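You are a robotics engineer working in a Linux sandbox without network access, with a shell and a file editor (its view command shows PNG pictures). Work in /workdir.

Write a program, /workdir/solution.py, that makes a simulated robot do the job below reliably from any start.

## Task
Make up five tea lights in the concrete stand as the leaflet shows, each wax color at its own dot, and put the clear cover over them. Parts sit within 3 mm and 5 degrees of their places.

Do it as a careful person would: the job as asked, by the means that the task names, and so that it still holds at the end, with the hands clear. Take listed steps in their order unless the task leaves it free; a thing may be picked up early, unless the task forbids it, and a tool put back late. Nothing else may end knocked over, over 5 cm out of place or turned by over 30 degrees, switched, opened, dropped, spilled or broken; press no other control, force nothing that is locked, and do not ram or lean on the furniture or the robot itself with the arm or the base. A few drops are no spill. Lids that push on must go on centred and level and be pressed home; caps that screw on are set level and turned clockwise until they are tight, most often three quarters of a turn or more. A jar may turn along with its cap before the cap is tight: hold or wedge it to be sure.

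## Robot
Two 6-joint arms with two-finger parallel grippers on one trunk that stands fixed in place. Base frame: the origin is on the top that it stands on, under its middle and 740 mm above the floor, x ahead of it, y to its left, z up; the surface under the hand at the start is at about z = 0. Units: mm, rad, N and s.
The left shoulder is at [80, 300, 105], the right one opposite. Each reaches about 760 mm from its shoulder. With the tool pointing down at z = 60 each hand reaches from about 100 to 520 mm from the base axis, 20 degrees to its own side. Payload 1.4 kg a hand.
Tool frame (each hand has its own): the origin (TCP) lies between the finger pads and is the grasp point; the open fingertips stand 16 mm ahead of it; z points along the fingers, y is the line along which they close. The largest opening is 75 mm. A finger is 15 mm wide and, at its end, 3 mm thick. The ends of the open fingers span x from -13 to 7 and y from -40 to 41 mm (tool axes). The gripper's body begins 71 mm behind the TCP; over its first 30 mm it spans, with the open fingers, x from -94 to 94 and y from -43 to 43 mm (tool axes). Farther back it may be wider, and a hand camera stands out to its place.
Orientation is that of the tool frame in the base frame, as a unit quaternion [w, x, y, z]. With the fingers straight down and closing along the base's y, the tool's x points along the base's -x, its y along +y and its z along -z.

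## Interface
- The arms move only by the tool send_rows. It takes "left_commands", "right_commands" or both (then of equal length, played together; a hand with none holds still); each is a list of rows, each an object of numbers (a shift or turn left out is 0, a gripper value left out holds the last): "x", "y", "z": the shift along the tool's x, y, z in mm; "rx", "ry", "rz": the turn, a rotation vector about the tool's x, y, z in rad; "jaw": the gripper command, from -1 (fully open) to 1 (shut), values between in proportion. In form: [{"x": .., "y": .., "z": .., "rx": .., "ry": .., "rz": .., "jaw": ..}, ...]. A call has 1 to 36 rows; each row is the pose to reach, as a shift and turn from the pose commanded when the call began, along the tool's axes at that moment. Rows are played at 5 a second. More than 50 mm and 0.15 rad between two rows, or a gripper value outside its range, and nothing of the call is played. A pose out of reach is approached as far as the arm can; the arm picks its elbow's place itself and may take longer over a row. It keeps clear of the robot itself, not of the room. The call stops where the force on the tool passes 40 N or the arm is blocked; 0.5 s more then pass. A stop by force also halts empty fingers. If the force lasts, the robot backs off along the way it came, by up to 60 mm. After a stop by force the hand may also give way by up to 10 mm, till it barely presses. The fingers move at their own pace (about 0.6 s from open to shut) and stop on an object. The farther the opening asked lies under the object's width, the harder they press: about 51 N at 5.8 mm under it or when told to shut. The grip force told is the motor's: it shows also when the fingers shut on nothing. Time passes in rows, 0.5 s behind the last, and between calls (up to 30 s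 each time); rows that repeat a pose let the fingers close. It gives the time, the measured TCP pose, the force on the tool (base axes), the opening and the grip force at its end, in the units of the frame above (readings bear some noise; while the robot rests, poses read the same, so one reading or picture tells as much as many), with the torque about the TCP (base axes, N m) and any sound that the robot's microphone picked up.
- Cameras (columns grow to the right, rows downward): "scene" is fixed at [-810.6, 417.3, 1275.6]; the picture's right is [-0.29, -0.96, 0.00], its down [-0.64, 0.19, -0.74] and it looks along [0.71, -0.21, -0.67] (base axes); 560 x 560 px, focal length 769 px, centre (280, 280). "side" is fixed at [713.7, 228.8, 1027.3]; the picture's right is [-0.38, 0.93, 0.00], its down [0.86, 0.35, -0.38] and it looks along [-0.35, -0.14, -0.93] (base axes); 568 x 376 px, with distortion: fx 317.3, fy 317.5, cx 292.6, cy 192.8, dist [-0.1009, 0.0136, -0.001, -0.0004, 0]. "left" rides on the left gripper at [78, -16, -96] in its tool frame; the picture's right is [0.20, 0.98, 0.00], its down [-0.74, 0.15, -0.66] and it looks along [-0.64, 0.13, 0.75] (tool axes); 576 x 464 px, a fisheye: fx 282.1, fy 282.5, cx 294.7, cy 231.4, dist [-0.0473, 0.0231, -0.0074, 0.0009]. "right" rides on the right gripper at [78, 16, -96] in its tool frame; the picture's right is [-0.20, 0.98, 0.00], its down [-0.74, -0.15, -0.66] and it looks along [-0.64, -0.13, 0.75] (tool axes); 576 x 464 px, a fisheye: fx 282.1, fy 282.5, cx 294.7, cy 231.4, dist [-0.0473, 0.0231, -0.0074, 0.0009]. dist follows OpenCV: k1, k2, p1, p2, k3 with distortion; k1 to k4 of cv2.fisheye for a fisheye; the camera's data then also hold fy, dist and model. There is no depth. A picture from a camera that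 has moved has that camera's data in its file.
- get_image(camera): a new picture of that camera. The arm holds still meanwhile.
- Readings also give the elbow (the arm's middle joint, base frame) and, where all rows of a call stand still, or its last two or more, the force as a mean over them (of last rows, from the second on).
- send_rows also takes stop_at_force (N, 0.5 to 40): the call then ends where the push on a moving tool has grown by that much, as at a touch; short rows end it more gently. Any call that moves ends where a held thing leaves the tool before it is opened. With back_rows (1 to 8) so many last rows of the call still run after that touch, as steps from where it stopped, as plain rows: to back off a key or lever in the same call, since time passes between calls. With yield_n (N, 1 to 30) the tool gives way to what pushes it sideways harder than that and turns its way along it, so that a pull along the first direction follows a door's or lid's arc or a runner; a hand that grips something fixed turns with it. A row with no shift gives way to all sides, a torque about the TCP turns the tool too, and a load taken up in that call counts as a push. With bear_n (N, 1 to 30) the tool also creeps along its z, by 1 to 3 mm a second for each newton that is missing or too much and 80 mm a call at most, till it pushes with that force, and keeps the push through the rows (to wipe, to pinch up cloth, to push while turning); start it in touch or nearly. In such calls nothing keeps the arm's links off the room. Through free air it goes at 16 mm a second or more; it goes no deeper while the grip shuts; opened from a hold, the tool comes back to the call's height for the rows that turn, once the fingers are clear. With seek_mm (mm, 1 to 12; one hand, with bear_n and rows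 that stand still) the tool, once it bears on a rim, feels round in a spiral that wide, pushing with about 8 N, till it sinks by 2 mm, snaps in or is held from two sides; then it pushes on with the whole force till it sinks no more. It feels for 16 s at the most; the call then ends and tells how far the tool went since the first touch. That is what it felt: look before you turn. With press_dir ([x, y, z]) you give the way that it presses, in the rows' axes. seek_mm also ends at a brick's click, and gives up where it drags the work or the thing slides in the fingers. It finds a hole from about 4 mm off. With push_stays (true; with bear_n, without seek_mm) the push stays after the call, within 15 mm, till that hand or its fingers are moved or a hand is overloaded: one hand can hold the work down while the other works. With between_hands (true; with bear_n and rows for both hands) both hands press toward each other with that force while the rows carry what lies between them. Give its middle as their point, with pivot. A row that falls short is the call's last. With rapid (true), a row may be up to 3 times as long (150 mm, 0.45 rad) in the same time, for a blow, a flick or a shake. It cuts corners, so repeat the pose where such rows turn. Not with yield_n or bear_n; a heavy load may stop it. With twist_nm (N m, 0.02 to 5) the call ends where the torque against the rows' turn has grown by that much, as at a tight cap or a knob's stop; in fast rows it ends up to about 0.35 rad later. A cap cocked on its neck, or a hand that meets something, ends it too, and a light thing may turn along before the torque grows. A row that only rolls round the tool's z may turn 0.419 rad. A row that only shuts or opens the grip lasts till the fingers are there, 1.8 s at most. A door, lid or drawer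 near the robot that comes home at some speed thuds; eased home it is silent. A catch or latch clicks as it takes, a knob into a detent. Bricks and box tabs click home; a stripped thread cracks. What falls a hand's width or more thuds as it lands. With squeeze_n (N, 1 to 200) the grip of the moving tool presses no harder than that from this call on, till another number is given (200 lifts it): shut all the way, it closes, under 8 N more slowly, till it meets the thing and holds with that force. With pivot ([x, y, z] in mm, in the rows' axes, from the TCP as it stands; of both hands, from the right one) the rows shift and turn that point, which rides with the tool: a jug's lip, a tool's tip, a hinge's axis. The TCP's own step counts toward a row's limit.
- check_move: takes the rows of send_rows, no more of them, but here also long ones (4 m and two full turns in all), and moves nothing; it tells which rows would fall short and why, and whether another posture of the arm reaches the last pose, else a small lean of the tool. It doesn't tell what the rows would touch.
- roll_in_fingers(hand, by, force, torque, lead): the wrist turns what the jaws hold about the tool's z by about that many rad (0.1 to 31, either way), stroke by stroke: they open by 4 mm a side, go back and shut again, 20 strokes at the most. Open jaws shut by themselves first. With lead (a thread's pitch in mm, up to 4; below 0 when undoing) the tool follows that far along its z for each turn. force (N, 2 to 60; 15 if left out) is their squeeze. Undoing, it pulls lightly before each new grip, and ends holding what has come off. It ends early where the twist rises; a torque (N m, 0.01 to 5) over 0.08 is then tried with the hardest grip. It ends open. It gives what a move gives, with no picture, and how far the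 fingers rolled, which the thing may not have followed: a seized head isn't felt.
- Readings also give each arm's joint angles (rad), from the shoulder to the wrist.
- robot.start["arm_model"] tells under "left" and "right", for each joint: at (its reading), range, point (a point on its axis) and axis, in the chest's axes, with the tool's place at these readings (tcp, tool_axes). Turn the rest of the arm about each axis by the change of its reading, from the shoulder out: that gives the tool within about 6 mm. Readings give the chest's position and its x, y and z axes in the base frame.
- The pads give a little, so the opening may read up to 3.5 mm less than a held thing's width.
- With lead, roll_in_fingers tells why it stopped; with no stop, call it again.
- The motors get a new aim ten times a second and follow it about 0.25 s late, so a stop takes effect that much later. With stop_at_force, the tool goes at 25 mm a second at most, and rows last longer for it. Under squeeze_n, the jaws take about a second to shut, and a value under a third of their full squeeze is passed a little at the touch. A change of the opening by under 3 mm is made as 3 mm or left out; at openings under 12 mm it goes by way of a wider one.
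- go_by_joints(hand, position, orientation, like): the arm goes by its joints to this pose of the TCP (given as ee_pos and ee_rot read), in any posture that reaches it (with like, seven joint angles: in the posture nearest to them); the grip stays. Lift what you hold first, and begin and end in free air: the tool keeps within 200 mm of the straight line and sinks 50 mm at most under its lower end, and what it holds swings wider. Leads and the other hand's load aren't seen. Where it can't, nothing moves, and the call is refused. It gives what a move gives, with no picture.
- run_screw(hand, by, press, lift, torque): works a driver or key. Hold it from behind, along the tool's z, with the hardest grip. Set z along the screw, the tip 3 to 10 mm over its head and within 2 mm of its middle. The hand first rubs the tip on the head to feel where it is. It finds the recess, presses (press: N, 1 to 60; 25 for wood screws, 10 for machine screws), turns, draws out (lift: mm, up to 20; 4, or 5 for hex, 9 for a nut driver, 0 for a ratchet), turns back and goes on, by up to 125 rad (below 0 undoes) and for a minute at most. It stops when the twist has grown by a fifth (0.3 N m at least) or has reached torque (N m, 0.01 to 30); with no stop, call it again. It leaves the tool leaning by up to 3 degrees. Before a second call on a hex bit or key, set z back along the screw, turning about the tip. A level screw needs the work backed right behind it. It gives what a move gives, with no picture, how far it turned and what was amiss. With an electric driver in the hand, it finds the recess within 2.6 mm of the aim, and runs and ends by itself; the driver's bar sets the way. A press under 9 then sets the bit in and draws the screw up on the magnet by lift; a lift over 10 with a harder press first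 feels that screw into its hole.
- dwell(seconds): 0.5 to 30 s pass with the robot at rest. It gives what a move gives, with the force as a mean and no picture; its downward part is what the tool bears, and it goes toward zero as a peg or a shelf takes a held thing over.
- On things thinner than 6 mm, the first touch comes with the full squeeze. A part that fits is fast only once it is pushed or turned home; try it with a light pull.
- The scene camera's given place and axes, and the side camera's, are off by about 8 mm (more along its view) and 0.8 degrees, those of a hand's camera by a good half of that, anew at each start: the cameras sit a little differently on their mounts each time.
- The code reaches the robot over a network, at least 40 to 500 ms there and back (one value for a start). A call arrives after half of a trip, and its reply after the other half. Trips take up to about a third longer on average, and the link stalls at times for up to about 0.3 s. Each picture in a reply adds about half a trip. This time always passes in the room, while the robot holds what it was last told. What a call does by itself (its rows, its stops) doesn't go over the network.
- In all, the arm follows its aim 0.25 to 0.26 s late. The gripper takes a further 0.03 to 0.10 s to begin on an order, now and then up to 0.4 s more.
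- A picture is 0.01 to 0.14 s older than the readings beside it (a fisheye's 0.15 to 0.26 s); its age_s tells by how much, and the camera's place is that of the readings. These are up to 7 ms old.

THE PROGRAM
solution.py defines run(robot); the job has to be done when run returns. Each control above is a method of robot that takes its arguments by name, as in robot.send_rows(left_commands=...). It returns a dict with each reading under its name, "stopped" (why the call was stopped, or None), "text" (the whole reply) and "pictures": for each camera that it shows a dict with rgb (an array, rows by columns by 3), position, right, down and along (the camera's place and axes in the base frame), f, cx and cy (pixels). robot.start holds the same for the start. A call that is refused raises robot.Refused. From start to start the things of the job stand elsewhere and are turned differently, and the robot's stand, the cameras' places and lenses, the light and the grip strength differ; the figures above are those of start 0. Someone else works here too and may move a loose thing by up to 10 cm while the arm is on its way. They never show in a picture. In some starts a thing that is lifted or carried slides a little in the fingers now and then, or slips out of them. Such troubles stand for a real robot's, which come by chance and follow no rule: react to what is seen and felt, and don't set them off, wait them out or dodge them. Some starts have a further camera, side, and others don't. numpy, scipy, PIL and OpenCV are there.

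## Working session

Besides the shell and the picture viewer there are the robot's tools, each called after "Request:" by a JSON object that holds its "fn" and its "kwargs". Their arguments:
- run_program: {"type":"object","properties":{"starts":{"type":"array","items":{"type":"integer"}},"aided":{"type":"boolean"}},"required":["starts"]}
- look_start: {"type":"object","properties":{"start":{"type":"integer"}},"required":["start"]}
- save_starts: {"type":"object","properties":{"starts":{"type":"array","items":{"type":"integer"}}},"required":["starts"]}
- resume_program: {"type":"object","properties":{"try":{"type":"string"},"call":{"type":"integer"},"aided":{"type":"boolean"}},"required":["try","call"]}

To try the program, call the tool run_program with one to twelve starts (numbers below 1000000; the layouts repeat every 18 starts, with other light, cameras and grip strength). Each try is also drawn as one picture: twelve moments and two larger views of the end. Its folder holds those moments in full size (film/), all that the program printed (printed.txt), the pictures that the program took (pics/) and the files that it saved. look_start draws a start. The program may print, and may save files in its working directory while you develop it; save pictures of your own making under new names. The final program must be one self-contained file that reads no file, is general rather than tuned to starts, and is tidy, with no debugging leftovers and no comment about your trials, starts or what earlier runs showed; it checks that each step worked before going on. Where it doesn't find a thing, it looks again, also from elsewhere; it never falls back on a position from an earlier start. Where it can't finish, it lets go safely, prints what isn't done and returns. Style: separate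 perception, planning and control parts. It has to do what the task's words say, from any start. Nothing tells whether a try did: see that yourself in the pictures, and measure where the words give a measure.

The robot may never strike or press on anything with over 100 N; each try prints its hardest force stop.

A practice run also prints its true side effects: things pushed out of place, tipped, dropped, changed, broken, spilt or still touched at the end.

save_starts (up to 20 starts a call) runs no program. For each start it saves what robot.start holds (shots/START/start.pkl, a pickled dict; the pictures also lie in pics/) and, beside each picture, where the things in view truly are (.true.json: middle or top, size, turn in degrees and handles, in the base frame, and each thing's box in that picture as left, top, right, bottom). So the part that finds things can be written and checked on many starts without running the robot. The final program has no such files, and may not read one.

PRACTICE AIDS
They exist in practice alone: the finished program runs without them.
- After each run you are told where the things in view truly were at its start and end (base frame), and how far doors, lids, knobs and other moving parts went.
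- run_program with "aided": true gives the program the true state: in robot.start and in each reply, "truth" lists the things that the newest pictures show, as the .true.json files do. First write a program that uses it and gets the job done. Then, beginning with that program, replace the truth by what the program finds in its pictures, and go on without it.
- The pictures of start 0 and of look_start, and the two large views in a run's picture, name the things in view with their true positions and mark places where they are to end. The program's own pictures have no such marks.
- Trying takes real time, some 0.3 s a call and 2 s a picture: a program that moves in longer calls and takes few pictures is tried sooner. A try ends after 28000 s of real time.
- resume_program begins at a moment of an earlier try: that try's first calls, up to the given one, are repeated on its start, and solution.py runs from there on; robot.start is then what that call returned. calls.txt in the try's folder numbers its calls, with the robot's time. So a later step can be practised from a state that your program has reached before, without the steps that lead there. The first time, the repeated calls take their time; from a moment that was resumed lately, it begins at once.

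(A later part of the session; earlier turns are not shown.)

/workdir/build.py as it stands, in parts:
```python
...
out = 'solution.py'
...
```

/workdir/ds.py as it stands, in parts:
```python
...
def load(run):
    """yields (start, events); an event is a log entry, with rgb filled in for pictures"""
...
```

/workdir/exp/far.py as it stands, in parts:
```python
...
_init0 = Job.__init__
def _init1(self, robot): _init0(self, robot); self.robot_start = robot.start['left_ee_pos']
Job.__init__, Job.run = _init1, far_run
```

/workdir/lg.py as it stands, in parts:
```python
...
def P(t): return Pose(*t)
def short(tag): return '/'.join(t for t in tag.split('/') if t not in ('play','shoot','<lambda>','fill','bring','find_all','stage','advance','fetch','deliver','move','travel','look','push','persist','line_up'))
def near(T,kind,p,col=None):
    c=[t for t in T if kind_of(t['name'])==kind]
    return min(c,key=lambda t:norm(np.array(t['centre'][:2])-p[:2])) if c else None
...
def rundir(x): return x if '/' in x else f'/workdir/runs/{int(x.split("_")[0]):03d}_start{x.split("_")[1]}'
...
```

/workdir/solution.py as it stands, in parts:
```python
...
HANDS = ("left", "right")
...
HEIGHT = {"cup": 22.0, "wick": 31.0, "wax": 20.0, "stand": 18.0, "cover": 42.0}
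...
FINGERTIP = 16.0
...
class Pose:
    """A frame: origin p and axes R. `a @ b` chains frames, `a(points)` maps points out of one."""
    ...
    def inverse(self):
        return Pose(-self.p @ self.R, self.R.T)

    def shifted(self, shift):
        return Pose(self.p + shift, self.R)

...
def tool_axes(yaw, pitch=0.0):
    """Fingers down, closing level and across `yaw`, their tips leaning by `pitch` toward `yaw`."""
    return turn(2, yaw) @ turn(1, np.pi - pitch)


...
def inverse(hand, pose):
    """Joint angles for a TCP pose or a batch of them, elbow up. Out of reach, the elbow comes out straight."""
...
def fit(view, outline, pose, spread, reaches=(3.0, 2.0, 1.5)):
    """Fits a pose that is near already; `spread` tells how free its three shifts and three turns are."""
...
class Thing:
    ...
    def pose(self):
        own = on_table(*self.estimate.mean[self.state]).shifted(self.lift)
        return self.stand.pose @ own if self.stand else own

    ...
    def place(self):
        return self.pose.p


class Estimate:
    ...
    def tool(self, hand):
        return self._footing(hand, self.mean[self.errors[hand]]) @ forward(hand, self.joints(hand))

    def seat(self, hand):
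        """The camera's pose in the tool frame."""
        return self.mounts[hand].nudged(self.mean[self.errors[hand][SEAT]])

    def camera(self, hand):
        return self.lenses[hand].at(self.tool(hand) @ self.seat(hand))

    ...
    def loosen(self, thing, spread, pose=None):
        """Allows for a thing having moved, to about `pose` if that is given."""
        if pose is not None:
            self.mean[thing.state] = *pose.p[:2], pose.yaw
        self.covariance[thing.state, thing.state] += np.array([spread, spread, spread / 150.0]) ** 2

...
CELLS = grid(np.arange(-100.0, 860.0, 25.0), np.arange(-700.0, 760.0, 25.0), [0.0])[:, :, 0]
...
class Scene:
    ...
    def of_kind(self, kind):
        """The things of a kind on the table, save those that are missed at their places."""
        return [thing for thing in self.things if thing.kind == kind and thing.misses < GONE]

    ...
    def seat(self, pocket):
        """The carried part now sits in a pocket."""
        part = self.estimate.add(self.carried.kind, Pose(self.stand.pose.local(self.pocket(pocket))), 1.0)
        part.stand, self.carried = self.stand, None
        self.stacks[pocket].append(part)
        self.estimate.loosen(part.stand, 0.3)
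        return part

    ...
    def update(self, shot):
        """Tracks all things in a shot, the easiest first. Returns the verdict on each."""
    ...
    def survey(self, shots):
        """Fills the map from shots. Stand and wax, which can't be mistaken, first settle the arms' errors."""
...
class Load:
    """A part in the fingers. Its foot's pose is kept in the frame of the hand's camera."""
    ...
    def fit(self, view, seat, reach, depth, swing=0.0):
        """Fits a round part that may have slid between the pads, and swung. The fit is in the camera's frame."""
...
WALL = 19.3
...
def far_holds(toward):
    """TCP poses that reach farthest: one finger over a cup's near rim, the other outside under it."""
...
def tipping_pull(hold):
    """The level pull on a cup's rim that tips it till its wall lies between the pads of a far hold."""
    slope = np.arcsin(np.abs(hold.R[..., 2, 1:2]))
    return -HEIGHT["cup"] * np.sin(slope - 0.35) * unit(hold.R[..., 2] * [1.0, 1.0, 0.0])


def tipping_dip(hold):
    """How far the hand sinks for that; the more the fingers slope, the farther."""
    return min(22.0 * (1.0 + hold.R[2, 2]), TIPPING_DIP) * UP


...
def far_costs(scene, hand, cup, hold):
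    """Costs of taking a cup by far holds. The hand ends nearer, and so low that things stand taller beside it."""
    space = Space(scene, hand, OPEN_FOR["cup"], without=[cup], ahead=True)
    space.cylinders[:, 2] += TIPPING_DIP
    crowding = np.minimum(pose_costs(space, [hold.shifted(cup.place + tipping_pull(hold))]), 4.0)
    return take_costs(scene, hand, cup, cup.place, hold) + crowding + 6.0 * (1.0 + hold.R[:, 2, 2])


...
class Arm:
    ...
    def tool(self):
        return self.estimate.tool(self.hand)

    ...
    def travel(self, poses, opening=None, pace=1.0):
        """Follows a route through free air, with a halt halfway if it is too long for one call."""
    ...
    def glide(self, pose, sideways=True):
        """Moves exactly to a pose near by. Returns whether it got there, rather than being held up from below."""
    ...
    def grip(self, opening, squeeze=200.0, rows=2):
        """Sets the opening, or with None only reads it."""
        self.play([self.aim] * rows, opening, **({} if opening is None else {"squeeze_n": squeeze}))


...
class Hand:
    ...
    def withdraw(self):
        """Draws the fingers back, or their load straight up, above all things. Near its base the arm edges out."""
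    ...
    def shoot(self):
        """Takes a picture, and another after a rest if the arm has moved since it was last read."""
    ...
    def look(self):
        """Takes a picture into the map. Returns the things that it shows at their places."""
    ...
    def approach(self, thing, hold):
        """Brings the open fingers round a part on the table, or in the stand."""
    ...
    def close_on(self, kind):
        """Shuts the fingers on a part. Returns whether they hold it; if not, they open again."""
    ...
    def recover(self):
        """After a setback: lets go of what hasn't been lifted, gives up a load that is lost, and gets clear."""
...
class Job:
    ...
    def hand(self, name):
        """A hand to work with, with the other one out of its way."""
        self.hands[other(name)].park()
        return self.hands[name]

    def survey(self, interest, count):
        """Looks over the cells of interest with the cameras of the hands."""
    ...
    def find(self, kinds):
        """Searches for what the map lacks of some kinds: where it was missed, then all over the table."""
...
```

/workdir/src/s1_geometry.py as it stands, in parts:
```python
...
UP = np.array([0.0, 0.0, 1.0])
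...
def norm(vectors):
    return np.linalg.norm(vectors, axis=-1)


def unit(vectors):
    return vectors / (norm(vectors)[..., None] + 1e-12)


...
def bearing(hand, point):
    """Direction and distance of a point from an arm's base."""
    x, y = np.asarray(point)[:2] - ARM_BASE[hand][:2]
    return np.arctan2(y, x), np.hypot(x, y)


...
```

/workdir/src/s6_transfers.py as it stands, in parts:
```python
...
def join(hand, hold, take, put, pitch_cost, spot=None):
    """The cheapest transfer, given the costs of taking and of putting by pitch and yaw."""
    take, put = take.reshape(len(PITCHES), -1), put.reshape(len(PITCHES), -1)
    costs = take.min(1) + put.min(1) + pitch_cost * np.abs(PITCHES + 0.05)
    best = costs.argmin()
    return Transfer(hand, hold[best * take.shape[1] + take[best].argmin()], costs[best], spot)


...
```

```bash
cd /workdir && cat > tmp/t191.py <<'E'
import sys; sys.path.insert(0,'/workdir')
from lg import *
s,log=load(rundir(sys.argv[1]))
last=None
for e in log:
    for t in e['reply'].get('truth',[]):
        if 'cup' in t['name'] and t['centre'][0]>720 and t['centre'][1]>40:
            c=tuple(t['centre'])
            if c!=last:
                B=e.get('after'); b=[x.round(1) for k,_,x,_,m in B['things'] if k=='cup' and x[0]>720 and x[1]>40] if B else None
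                print(e['no'],short(e['tag']),t['centre'],t.get('size'),b); last=c
print([ (e['no'], round(e['reply']['left_opening'],1)) for e in log if 'close_on' in e['tag'] and 'left_commands' in e['args'] and len(e['args']['left_commands'])==6])
E
python3 tmp/t191.py 37_191; python3 lg.py 37_191 -z 187 191 209 221 241 247; cat tmp/fr.py
```

```text
1 find/survey/hand/park/go [759.0, 96.0, 11.0] [41.0, 41.0, 22.0] []
188 pick/pick_far/approach/glide [757.0, 96.0, 11.0] [41.0, 41.0, 22.0] [array([755.3,  88. ,  -0.5])]
192 pick/pick_far [753.0, 96.0, 14.0] [41.0, 41.0, 22.0] [array([755.4,  87.9,  -0.5])]
214 pick/pick_far/approach/glide [778.0, 96.0, 11.0] [41.0, 41.0, 22.0] [array([775.2,  89.3,  -0.5])]
216 pick/pick_far/approach/glide [779.0, 96.0, 11.0] [41.0, 41.0, 22.0] [array([775.4,  89.3,  -0.5])]
218 pick/pick_far/approach/glide [780.0, 97.0, 11.0] [41.0, 41.0, 22.0] [array([775.5,  89.4,  -0.5])]
220 pick/pick_far/approach/glide [780.0, 96.0, 11.0] [41.0, 41.0, 22.0] [array([775.7,  89.4,  -0.5])]
222 pick/pick_far [781.0, 96.0, 11.0] [41.0, 41.0, 22.0] [array([775.9,  89.4,  -0.5])]
248 pick/pick_far [780.0, 96.0, 11.0] [41.0, 41.0, 22.0] [array([778.8,  89.4,  -0.6])]
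270 pick/pick_far/approach/sight [782.0, 96.0, 11.0] [41.0, 41.0, 22.0] [array([779.9,  89.5,  -0.3])]
275 pick/pick_far/approach/glide [789.0, 97.0, 11.0] [41.0, 41.0, 22.0] [array([784.5,  88.4,  -0.3])]
279 pick/pick_far [790.0, 96.0, 11.0] [41.0, 41.0, 22.0] [array([786.3,  86.3,  -0.3])]
280 pick/pick_far [786.0, 97.0, 11.0] [41.0, 41.0, 22.0] [array([786.3,  86.3,  -0.3])]
300 pick/pick_far/approach/glide [792.0, 93.0, 11.0] [41.0, 41.0, 22.0] [array([789.9,  86.3,  -0.4])]
302 pick/pick_far/approach/glide [797.0, 95.0, 11.0] [41.0, 41.0, 22.0] [array([794.7,  87.7,  -0.4])]
304 pick/pick_far/approach/glide [798.0, 96.0, 11.0] [41.0, 41.0, 22.0] [array([794.9,  87.8,  -0.4])]
306 pick/pick_far [800.0, 95.0, 11.0] [41.0, 41.0, 22.0] [array([795.1,  88.1,  -0.4])]
326 pick/pick_far/approach/glide [801.0, 95.0, 11.0] [41.0, 41.0, 22.0] [array([800.7,  88. ,  -0.4])]
328 pick/pick_far/approach/glide [804.0, 94.0, 11.0] [41.0, 41.0, 22.0] [array([801. ,  88. ,  -0.5])]
330 pick/pick_far/approach/glide [805.0, 96.0, 11.0] [41.0, 41.0, 22.0] [array([801.2,  88. ,  -0.5])]
332 pick/pick_far/approach/glide [806.0, 99.0, 11.0] [41.0, 41.0, 22.0] [array([801.4,  88. ,  -0.5])]
334 pick/pick_far/approach/glide [807.0, 102.0, 11.0] [41.0, 41.0, 22.0] [array([801.8,  88. ,  -0.4])]
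359 pick/pick_far/approach/glide [810.0, 103.0, 11.0] [41.0, 41.0, 22.0] [array([809. ,  96.3,  -0.4])]
361 pick/pick_far/approach/glide [811.0, 104.0, 11.0] [41.0, 41.0, 22.0] [array([808.9,  96.3,  -0.4])]
364 pick/pick_far/approach/glide [811.0, 105.0, 11.0] [41.0, 41.0, 22.0] [array([808.9,  96.3,  -0.4])]
368 pick/pick_far/approach/glide [812.0, 109.0, 11.0] [41.0, 41.0, 22.0] [array([809.5, 101.3,  -0.6])]
370 pick/pick_far [813.0, 109.0, 11.0] [41.0, 41.0, 22.0] [array([810.6, 102.2,  -0.6])]
395 pick/pick_far/approach/glide [817.0, 108.0, 11.0] [41.0, 41.0, 22.0] [array([815.2, 102. ,  -0.6])]
399 pick/pick_far [818.0, 109.0, 11.0] [41.0, 41.0, 22.0] [array([815.8, 102. ,  -0.5])]
419 pick/pick_far/approach/glide [819.0, 107.0, 11.0] [41.0, 41.0, 22.0] [array([820.2, 100.4,  -0.5])]
423 pick/pick_far [821.0, 107.0, 11.0] [41.0, 41.0, 22.0] [array([820.6, 100.4,  -0.5])]
424 pick/pick_far [825.0, 104.0, 11.0] [41.0, 41.0, 22.0] [array([820.6, 100.4,  -0.5])]
447 pick/pick_far/approach/sight [826.0, 103.0, 11.0] [41.0, 41.0, 22.0] [array([827.1,  97.3,  -0.7])]
448 pick/pick_far/approach/glide [828.0, 104.0, 11.0] [41.0, 41.0, 22.0] [array([827.1,  97.3,  -0.7])]
452 pick/pick_far/approach/glide [830.0, 107.0, 11.0] [41.0, 41.0, 22.0] [array([827.6,  97.4,  -0.7])]
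456 pick/pick_far [831.0, 108.0, 11.0] [41.0, 41.0, 22.0] [array([828.4,  97.5,  -0.7])]
[(75, 3.5), (193, 0.0), (223, 0.0), (249, 0.0), (281, 0.0), (307, 0.0), (337, 0.0), (371, 0.0), (401, 0.0), (426, 0.0), (459, 0.0)]
import sys,glob
sys.path.insert(0,'/workdir')
from lg import *
for d in sorted(glob.glob('/workdir/runs/0[23]*_start*')):
    if int(d.split('/')[-1][:3])<21: continue
    try: s,log=load(d)
    except Exception: continue
    for i,e in enumerate(log):
        if e['tag'].endswith('pick_far/travel/move/play') and 'after' in log[i-1]:
            h='left' if 'left_commands' in e['args'] else 'right'
            B=log[i-1]['after']; T0=P(B['tool'][h]); T1=P(e['after']['tool'][h]); g=log[i+1]; T2=P(g['after']['tool'][h])
            cups=[x for k,c,x,hi,m in B['things'] if k=='cup']; c=min(cups,key=lambda x:norm(x[:2]-T0.p[:2]))
            tr=next((l['reply']['truth'] for l in log[i-1::-1] if l['reply'].get('truth')),[]); t=near(tr,'cup',np.r_[c[:2],0])
            u=unit(T0.R[:,2]*[1,1,0]); v=np.cross(UP,u); f=lambda p:np.array([(p-np.r_[c[:2],0])@u,(p-np.r_[c[:2],0])@v,p[2]]).round(1)
            print(d[-12:].replace('start',''),e['no'],f'p{np.degrees(np.arccos(-T0.R[2,2])):.0f} s{np.degrees(np.arcsin(abs(T0.R[2,1]))):.0f} r{bearing(h,T0.p)[1]:.0f}',f(T0.p),(f(T1.p)-f(T0.p)).round(1),(f(T2.p)-f(T1.p)).round(1),'op',g['reply'][h+'_opening'],'err',f(np.array(t['centre']))[:2] if t else None)
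```

View /workdir/tmp/m.png

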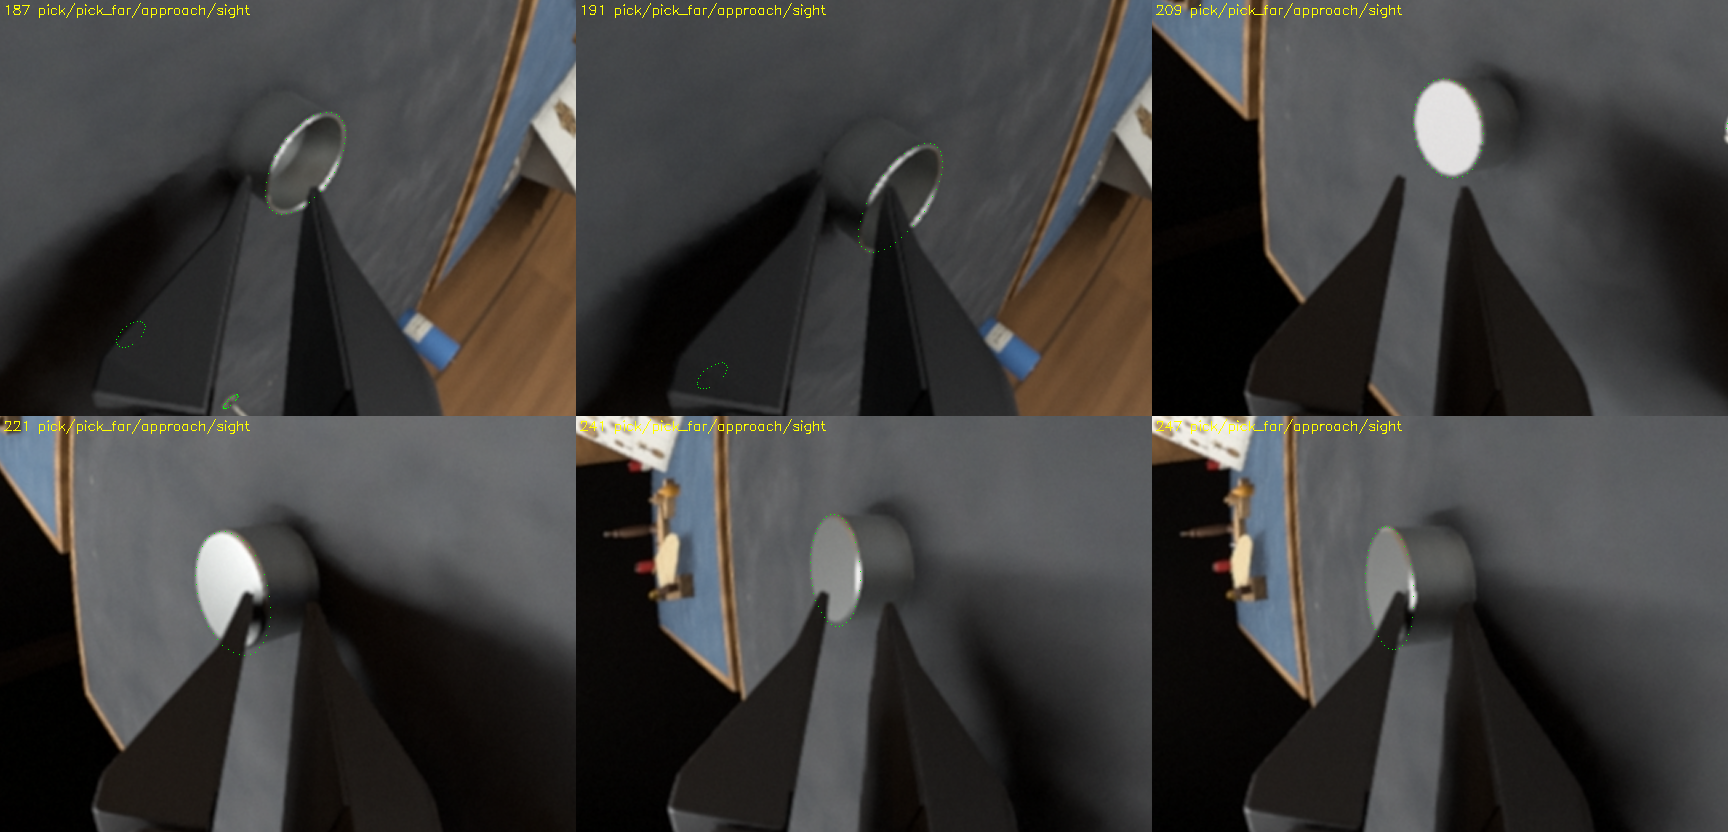

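```bash
cd /workdir && cat > tmp/fr2.py <<'E'
import sys,glob
sys.path.insert(0,'/workdir')
from lg import *
rows=[]
for d in sorted(glob.glob('/workdir/runs/0[234]*_start*')):
    if int(d.split('/')[-1][:3])<int(sys.argv[1]): continue
    try: s,log=load(d)
    except Exception: continue
    for i,e in enumerate(log[:-1]):
        if 'close_on' in log[i+1]['tag'] and e['tag'].endswith('travel/move/play') and 'after' in log[i-1] and 'approach' in log[i-1]['tag']:
            h='left' if 'left_commands' in e['args'] else 'right'
            B=log[i-1]['after']; T0=P(B['tool'][h]); T1=P(e['after']['tool'][h]); g=log[i+1]; T2=P(g['after']['tool'][h])
            if abs(T0.R[2,1])<.1: continue
            cups=[x for k,c,x,hi,m in B['things'] if k=='cup']; c=min(cups,key=lambda x:norm(x[:2]-T0.p[:2]))
            def tru(j):
                tr=next((l['reply']['truth'] for l in log[j::-1] if l['reply'].get('truth')),[]); t=near(tr,'cup',np.r_[c[:2],0]); return np.array(t['centre']) if t else np.zeros(3)
            u=unit(T0.R[:,2]*[1,1,0]); v=np.cross(UP,u); f=lambda p:np.array([p@u,p@v,p[2]])
            rows.append((d[-12:].replace('start',''),e['no'],np.degrees(np.arccos(-T0.R[2,2])),bearing(h,T0.p)[1],f(T0.p-np.r_[c[:2],0]),f(T1.p-T0.p),f(T2.p-T1.p),g['reply'][h+'_opening'],f(tru(i)-tru(i-1)),f(tru(i+1)-tru(i-1))))
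pickle.dump(rows,open('/workdir/tmp/fr2.pkl','wb'))
I=lambda a:' '.join(f'{x:3.0f}' for x in a)
for r in sorted(rows,key=lambda r:r[2]):
    if float(sys.argv[2])<r[2]<float(sys.argv[3]): print(r[0],f'{r[1]:3d} p{r[2]:.0f} r{r[3]:.0f}|',I(r[4]),'|',I(r[5]),'|',I(r[6]),f'|{r[7]:4.1f}|',I(r[8]),'|',I(r[9]))
print(len(rows))
E
python3 tmp/fr2.py 21 43 53
```

```text
032_155 209 p44 r700| -27   2  25 |  -5   1  -6 |  -3  -0  -3 | 3.7|  -5  -3   3 | -14   0  11
037_191 192 p46 r700| -27   3  25 |  -7  -0  -6 |  -3   0  -3 | 0.0|  -4  -2   3 |  -4  -2   3
027_137 225 p46 r698| -28   1  23 |  -6   0  -5 |  -1  -0  -1 | 2.9|  -4  -2   4 | -11  -0  11
037_199 191 p46 r696| -28   1  24 |  -5  -1  -5 |  -3  -1  -3 | 3.6|  -3  -2   5 | -14  -3  11
023_119 199 p46 r698| -28   1  25 |  -4   0  -6 |  -1  -0   1 | 3.3|  -3  -2   4 | -10  -3  13
033_173 195 p46 r699| -28   2  25 |  -5  -0  -6 |  -0  -0   4 | 1.6|  -5  -2   2 |  -4   7  13
032_145 200 p46 r700| -27   2  26 |  -6  -1  -7 |  -3  -1  -4 | 4.1|  -4  -2   3 | -15  -3  11
023_109 191 p46 r695| -28   1  26 |  -5  -1  -6 |  -3  -1  -3 | 3.9|  -4  -3   4 | -15  -4  11
034_181 232 p46 r696| -27   2  25 |  -6  -1  -6 |  -4  -1  -3 | 3.8|  -3  -2   3 | -15  -2  11
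033_163 220 p46 r694| -28   3  26 |  -6  -1  -7 |  -2  -1  -1 | 3.1|  -4  -2   3 | -11  -0  11
027_127 213 p46 r698| -27   1  25 |  -7  -1  -7 |  -2  -0  -1 | 3.1|  -4  -2   5 | -12  -2  11
034_191 211 p46 r701| -27   2  26 |  -6   0  -7 |  -2   0  -1 | 2.6|  -5  -1   4 | -10   2  11
031_145 185 p46 r697| -27   2  26 |  -6  -1  -7 |  -4  -1  -4 | 4.4|  -3  -3   4 | -15  -4  11
036_108 363 p48 r621| -28  -2  23 |  -5  -1  -3 |  -2  -0   1 | 2.2|  -3   0   3 |  -8  -3  12
036_114 121 p48 r610| -29   1  23 |  -4   1  -3 |  -4   1  -3 | 3.4|  -3  -2   2 | -12   2  11
036_195 467 p48 r611| -29   2  23 |  -4   0  -4 |  -2   1  -3 | 3.5|  -3  -1   5 | -13   3  11
036_114 380 p48 r612| -27   3  25 |  -5  -0  -5 |  -4   0  -4 | 4.1|  -3  -1   4 | -14   1  11
036_125  80 p48 r607| -28  -2  23 |  -3   1  -3 |  -5  -1  -4 | 4.9|  -2   2   4 | -15   2  11
036_108 181 p48 r619| -28  -2  25 |  -6  -2  -6 |  -3  -1  -3 | 3.9|  -4   0   5 | -14  -1  10
036_114 418 p48 r618| -28   1  23 |  -4   1  -3 |  -4   1  -4 | 4.0|  -3  -1   4 | -16   0  11
036_108 449 p48 r617| -27  -2  24 |  -5   0  -4 |  -3   0  -3 | 3.6|  -3   2   4 | -13   1  11
036_114 255 p48 r618| -28   0  24 |  -6   2  -5 |  -3   0  -2 | 4.1|  -4  -1   4 | -14  -1  11
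036_108 285 p48 r620| -27  -1  25 |  -7  -2  -5 |  -3  -1  -3 | 3.6|  -5   0   5 | -15   0  10
036_195 101 p48 r608| -27   2  23 |  -8   1  -4 |  -3   0  -3 | 4.2|  -5   0   6 | -16  -0  11
036_125 518 p48 r615| -28  -1  25 |  -4  -1  -5 |  -4  -1  -3 | 3.9|  -3   1   4 | -14   2  11
036_125 402 p48 r607| -28  -3  24 |  -4   0  -5 |  -3   0  -1 | 2.9|  -3   1   4 |  -9  -1  11
036_125 261 p48 r613| -27  -2  24 |  -7  -0  -4 |  -3  -2  -4 | 4.4|  -5   0   5 | -18  -0  11
036_195 363 p48 r609| -28   2  23 |  -6   1  -3 |  -3   1  -2 | 3.9|  -4  -1   5 | -16  -1  11
036_195  79 p48 r608| -28   1  24 |  -5   1  -5 |  -3   1  -3 | 3.6|  -4  -1   5 | -14   1  11
036_108 119 p48 r615| -28  -2  25 |  -5   1  -7 |  -2  -1  -2 | 3.1|  -4   1   4 | -11  -1  11
036_125 100 p48 r604| -27  -3  25 |  -5  -0  -5 |  -4  -1  -2 | 3.4|  -3   0   4 | -15  -0  10
036_108 527 p48 r618| -28  -1  24 |  -5  -2  -4 |  -4  -1  -3 | 3.6|  -3   1   4 | -14  -1  11
036_125 446 p48 r617| -28  -2  25 |  -6  -1  -5 |  -3  -1  -3 | 3.6|  -4   0   5 | -15   1  11
034_186 196 p48 r693| -28  -1  25 |  -6   1  -7 |  -4   1  -3 | 4.4|  -4   1   5 | -16   4  11
036_195 245 p48 r617| -28   1  23 |  -5   2  -4 |  -4   1  -3 | 3.5|  -4   0   3 | -14   2  11
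036_195 407 p48 r607| -28   1  25 |  -6   2  -5 |  -3   1  -3 | 3.7|  -4  -1   4 | -16  -1  10
037_186 209 p50 r692| -28  -1  24 |  -7   1  -6 |  -3  -0  -4 | 4.4|  -4   2   6 | -17   2  11
035_186 197 p50 r691| -29  -2  24 |  -7   1  -5 |  -3  -0  -4 | 4.4|  -4   1   6 | -16   2  11
033_168 195 p50 r692| -29  -1  24 |  -7   0  -6 |  -2   0  -4 | 4.1|  -5   1   6 | -16   3  11
037_191 222 p50 r719| -29  -2  25 |  -7   2  -1 |  -3   1  -6 | 0.0|   1   0   0 |   1   0   0
023_114 175 p50 r693| -28  -1  24 |  -8   0  -6 |  -2   0  -3 | 4.0|  -5   1   5 | -17   2  11
032_150 201 p50 r692| -28  -2  24 |  -6  -0  -6 |  -3   0  -4 | 4.4|  -4   1   5 | -16   2  11
027_132 211 p50 r694| -28  -2  25 |  -7   1  -6 |  -2   1  -3 | 4.0|  -5   1   6 | -14   2  11
033_173 219 p52 r718| -30   2  22 |  -6  -0  -4 |  -3  -0  -4 | 4.3|  -5  -2   6 | -18  -3  11
155
```

```bash
cd /workdir && ls runs/037_start191/pics | grep -E '^(19[0-9])' ; sed -n 190,197p runs/037_start191/calls.txt | cut -c1-250; cat ds.py | head -40; sed -n '/^FINGER/,+6p' src/s1_geometry.py; grep -n "FINGER" src/*.py | head -20
```

```text
191_right.json
191_right.png
193_right.json
193_right.png
195_right.json
195_right.png
197_right.json
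197_right.png
190 483.7 s send_rows
191 484.1 s get_image
192 490.7 s send_rows
193 493.3 s send_rows
194 494.7 s send_rows
195 495.9 s send_rows
196 498.4 s send_rows
197 499.6 s send_rows
"""dev: dataset loader for recorded runs"""
import sys, pickle, glob, json, os
sys.path.insert(0, '/workdir/src')
import numpy as np, cv2
np.set_printoptions(precision=2, suppress=True, linewidth=190)
from scipy.spatial.transform import Rotation
from s1_geometry import *
def rpose(r, h):
    q = r[h + '_ee_rot']; return Pose(r[h + '_ee_pos'], Rotation.from_quat([*q[1:], q[0]]).as_matrix())
def load(run):
    """yields (start, events); an event is a log entry, with rgb filled in for pictures"""
    start, log = pickle.load(open(f'{run}/rec.pkl', 'rb'))
    files = sorted((f for f in glob.glob(f'{run}/pics/*.png') if int(os.path.basename(f).split('_')[0]) > 0), key=lambda f: int(os.path.basename(f).split('_')[0]))
    shots = [(c, p) for e in log for c, p in e['reply'].get('pictures', {}).items()]
    files = files[len(files) - len(shots):] if len(files) > len(shots) else files
    for i, e in enumerate(log): e['no'] = i + 1
    for (c, p), f in zip(shots, files):
        assert f.endswith(c + '.png'), (c, f); p['file'] = f
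    return start, log
def rgb(p):
    if 'rgb' not in p: p['rgb'] = cv2.imread(p['file'])[..., ::-1].copy()
    return p
def kind_of(name):
    if 'tea light' not in name and 'wax blank' not in name and 'cover' not in name: return None
    for k in ('stand', 'cover', 'cup', 'wick', 'wax'):
        if k in name: return k
def truths(start, log):
    out = {}
    for r in [start] + [e['reply'] for e in log]:
        for t in r.get('truth', []): out[(t['name'], tuple(t['centre']))] = t
    return list(out.values())
SURVEYS = sorted(glob.glob('/workdir/runs/010_start*'))
FINGERTIP = 16.0
# A finger's outline in the tool frame, y counted outward from its pad: back edge, tip, front edge.
FINGER = np.array([[-71.8, 3.5, -56.8], [-7.5, -0.2, 14.7], [3.4, 0.3, 16.2], [4.9, 2.6, 16.7],
                   [5.0, 7.5, -11.2], [4.5, 23.9, -49.2], [0.6, 27.4, -57.7]])


def turn(axis, angle):
src/s1_geometry.py:49:FINGERTIP = 16.0
src/s1_geometry.py:51:FINGER = np.array([[-71.8, 3.5, -56.8], [-7.5, -0.2, 14.7], [3.4, 0.3, 16.2], [4.9, 2.6, 16.7],
src/s2_pictures.py:72:            finger = (FINGER + [0.0, opening / 2, 0.0]) * [1, side, 1]
src/s3_edges.py:121:    one, other = ((FINGER + [0.0, opening / 2, 0.0]) * [1, side, 1] for side in (-1, 1))
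src/s5_scene.py:43:            self.busy_view[hand].hide_spheres(estimate.tool(hand)([[0.0, 0.0, FINGERTIP]]), [28.0])
src/s6_transfers.py:34:    middle = np.stack([-2.0 + 4.0 * np.clip(pitch / 0.5, -1.0, 1.0), 0.0 * pitch, FINGERTIP - 0.4 + 0.0 * pitch], -1)
src/s6_transfers.py:46:    lower_tip = np.stack([-1.5 + 0.0 * roll, -np.sign(axes[:, 2, 1]) * OPEN_FOR["cup"] / 2, FINGERTIP + 0.0 * roll], -1)
src/s8_hand.py:66:        height = TRAVEL_HEIGHT + 3.0 - (self.foot.p if self.load else start([0.0, 0.0, FINGERTIP]))[2]
src/s8_hand.py:120:        tips = hold([0.0, 0.0, FINGERTIP])[2] - abs(hold.R[2, 1]) * OPEN_FOR[thing.kind] / 2
src/s8_hand.py:167:        foot = [-4.0, np.sign(hold.R[2, 1]) * WALL, FINGERTIP - 10.5 + HEIGHT["cup"]]
src/s8_hand.py:234:        kind, tips = self.load.kind, self.arm.tool(FINGER)[:, 2].min() - self.foot.p[2]
src/s8_hand.py:290:        axes, tip, top = self.arm.tool.R, np.array([-1.0, 0.0, FINGERTIP]), LEDGE + HEIGHT["cover"]
```

```bash
cd /workdir && cat > exp/far2.py <<'E'
import random, json
VARIANTS = [(0, 0, 0), (4, 0, 0), (8, 0, 0), (4, -3, 0), (4, 0, -2.5), (8, 2, -2.5)]
def far_run(self):
    scene = self.scene; self.find(list(HEIGHT)); rng = random.Random(int(self.robot_start[0] * 10))
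    def reach(c): return min(bearing(h, c.place)[1] for h in HANDS)
    cups = [c for c in scene.of_kind('cup') if 520 < reach(c) < 760]
    cups.sort(key=lambda c: -reach(c))
    variants = list(VARIANTS); n = 0; out = open('exp.txt', 'w'); robot = self.hands['left'].robot
    for cup in cups:
        home = cup.place.copy(); name = min(HANDS, key=lambda h: bearing(h, cup.place)[1])
        while n < 24:
            if n % len(variants) == 0: rng.shuffle(variants)
            extra, deeper, side = v = variants[n % len(variants)]; n += 1
            far = far_holds(bearing(name, cup.place)[0]); costs = far_costs(scene, name, cup, far)
            costs = costs + 20 * np.maximum(45.5 - np.degrees(np.arccos(-far.R[:, 2, 2])), 0)
            if costs.min() > 500: break
            hold = far[costs.argmin()]; hand = self.hand(name); arm = hand.arm
            u = unit(hold.R[:, 2] * [1, 1, 0]); err = [rng.uniform(-1.5, 1.5) for _ in range(3)]
            hold = hold.shifted((err[0] - side) * hold.R[:, 0])
            try:
                hand.approach(cup, hold); place = cup.place.copy()
                start = hold.shifted(cup.place - tipping_dip(hold) - (deeper + err[1]) * UP); T0 = arm.tool
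                scene.estimate.loosen(cup, 6.0)
                arm.travel([start, start.shifted(tipping_pull(hold) - (extra + err[2]) * u)], pace=0.04); T1 = arm.tool
                no = len(robot.log)
                ok = hand.close_on('cup'); T2 = arm.tool; op = arm.opening
                res = dict(no=no, v=v, err=err, ok=bool(ok), reach=reach(cup))
                if ok:
                    arm.travel([T2.shifted(30 * UP)]); arm.grip(None)
                    foot = [-4.0, np.sign(hold.R[2, 1]) * WALL, FINGERTIP - 10.5 + HEIGHT["cup"]]
                    load = Load('cup', scene.estimate.camera(name).pose.inverse() @ arm.tool @ Pose(foot, tool_axes(0.0)))
                    f = load.fit(hand.shoot().view, scene.estimate.seat(name), 6.0, 4.0); H = scene.estimate.seat(name) @ f.pose
                    res.update(d=FINGERTIP + HEIGHT["cup"] - H.p[2], x=H.p[0], t=np.degrees(np.arccos(min(1, -H.R[2, 2]))), s=f.support, op=arm.opening)
                    back = T2.shifted(np.clip(home - place, -5, 5) + 2 * UP + extra * 0.5 * u)
                    arm.travel([back.shifted(8 * UP)]); arm.glide(back); arm.grip(17.0)
                    arm.travel([arm.tool.shifted(-12 * arm.tool.R[:, 2] + 4 * UP)], pace=0.1)
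                out.write(json.dumps(res, default=float) + '\n'); out.flush()
                hand.withdraw(); scene.estimate.loosen(cup, 8.0); cup.misses = 0
                if not ok: print('miss', v); break
                if cup not in hand.look() | hand.look():
                    self.survey((norm(CELLS - cup.place) < 60.0) * 1.0, 2)
                    if cup not in scene.of_kind('cup'): print('lost'); break
            except Setback as e:
                print(e); hand.recover(); self.survey((norm(CELLS - cup.place) < 60.0) * 1.0, 2)
                if cup not in scene.of_kind('cup'): print('lost'); break
_init0 = Job.__init__
def _init1(self, robot): _init0(self, robot); self.robot_start = robot.start['left_ee_pos']
Job.__init__, Job.run = _init1, far_run
E
cat build.py; cp solution.py bak/solution_c19_dev.py; python3 build.py exp/far2.py exp/dev.py
```

```text
"""build.py [extra files] : concatenates src modules (and experiment files) into solution.py"""
import sys, glob, re
args = sys.argv[1:]
out = 'solution.py'
if args and args[0] == '-o': out = args[1]; args = args[2:]
if args and args[0] == '--only': files = args[1:]
else: files = sorted(glob.glob('src/s*.py')) + args
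parts = []
for f in files:
    text = ''.join(l for l in open(f) if not (l.rstrip().endswith('# dev') and (l.startswith('from s') or not args)))
    parts.append(text.strip('\n') + '\n')
open(out, 'w').write('\n\n'.join(parts))
print(out, sum(p.count('\n') for p in parts), 'lines')
solution.py 2656 lines
```

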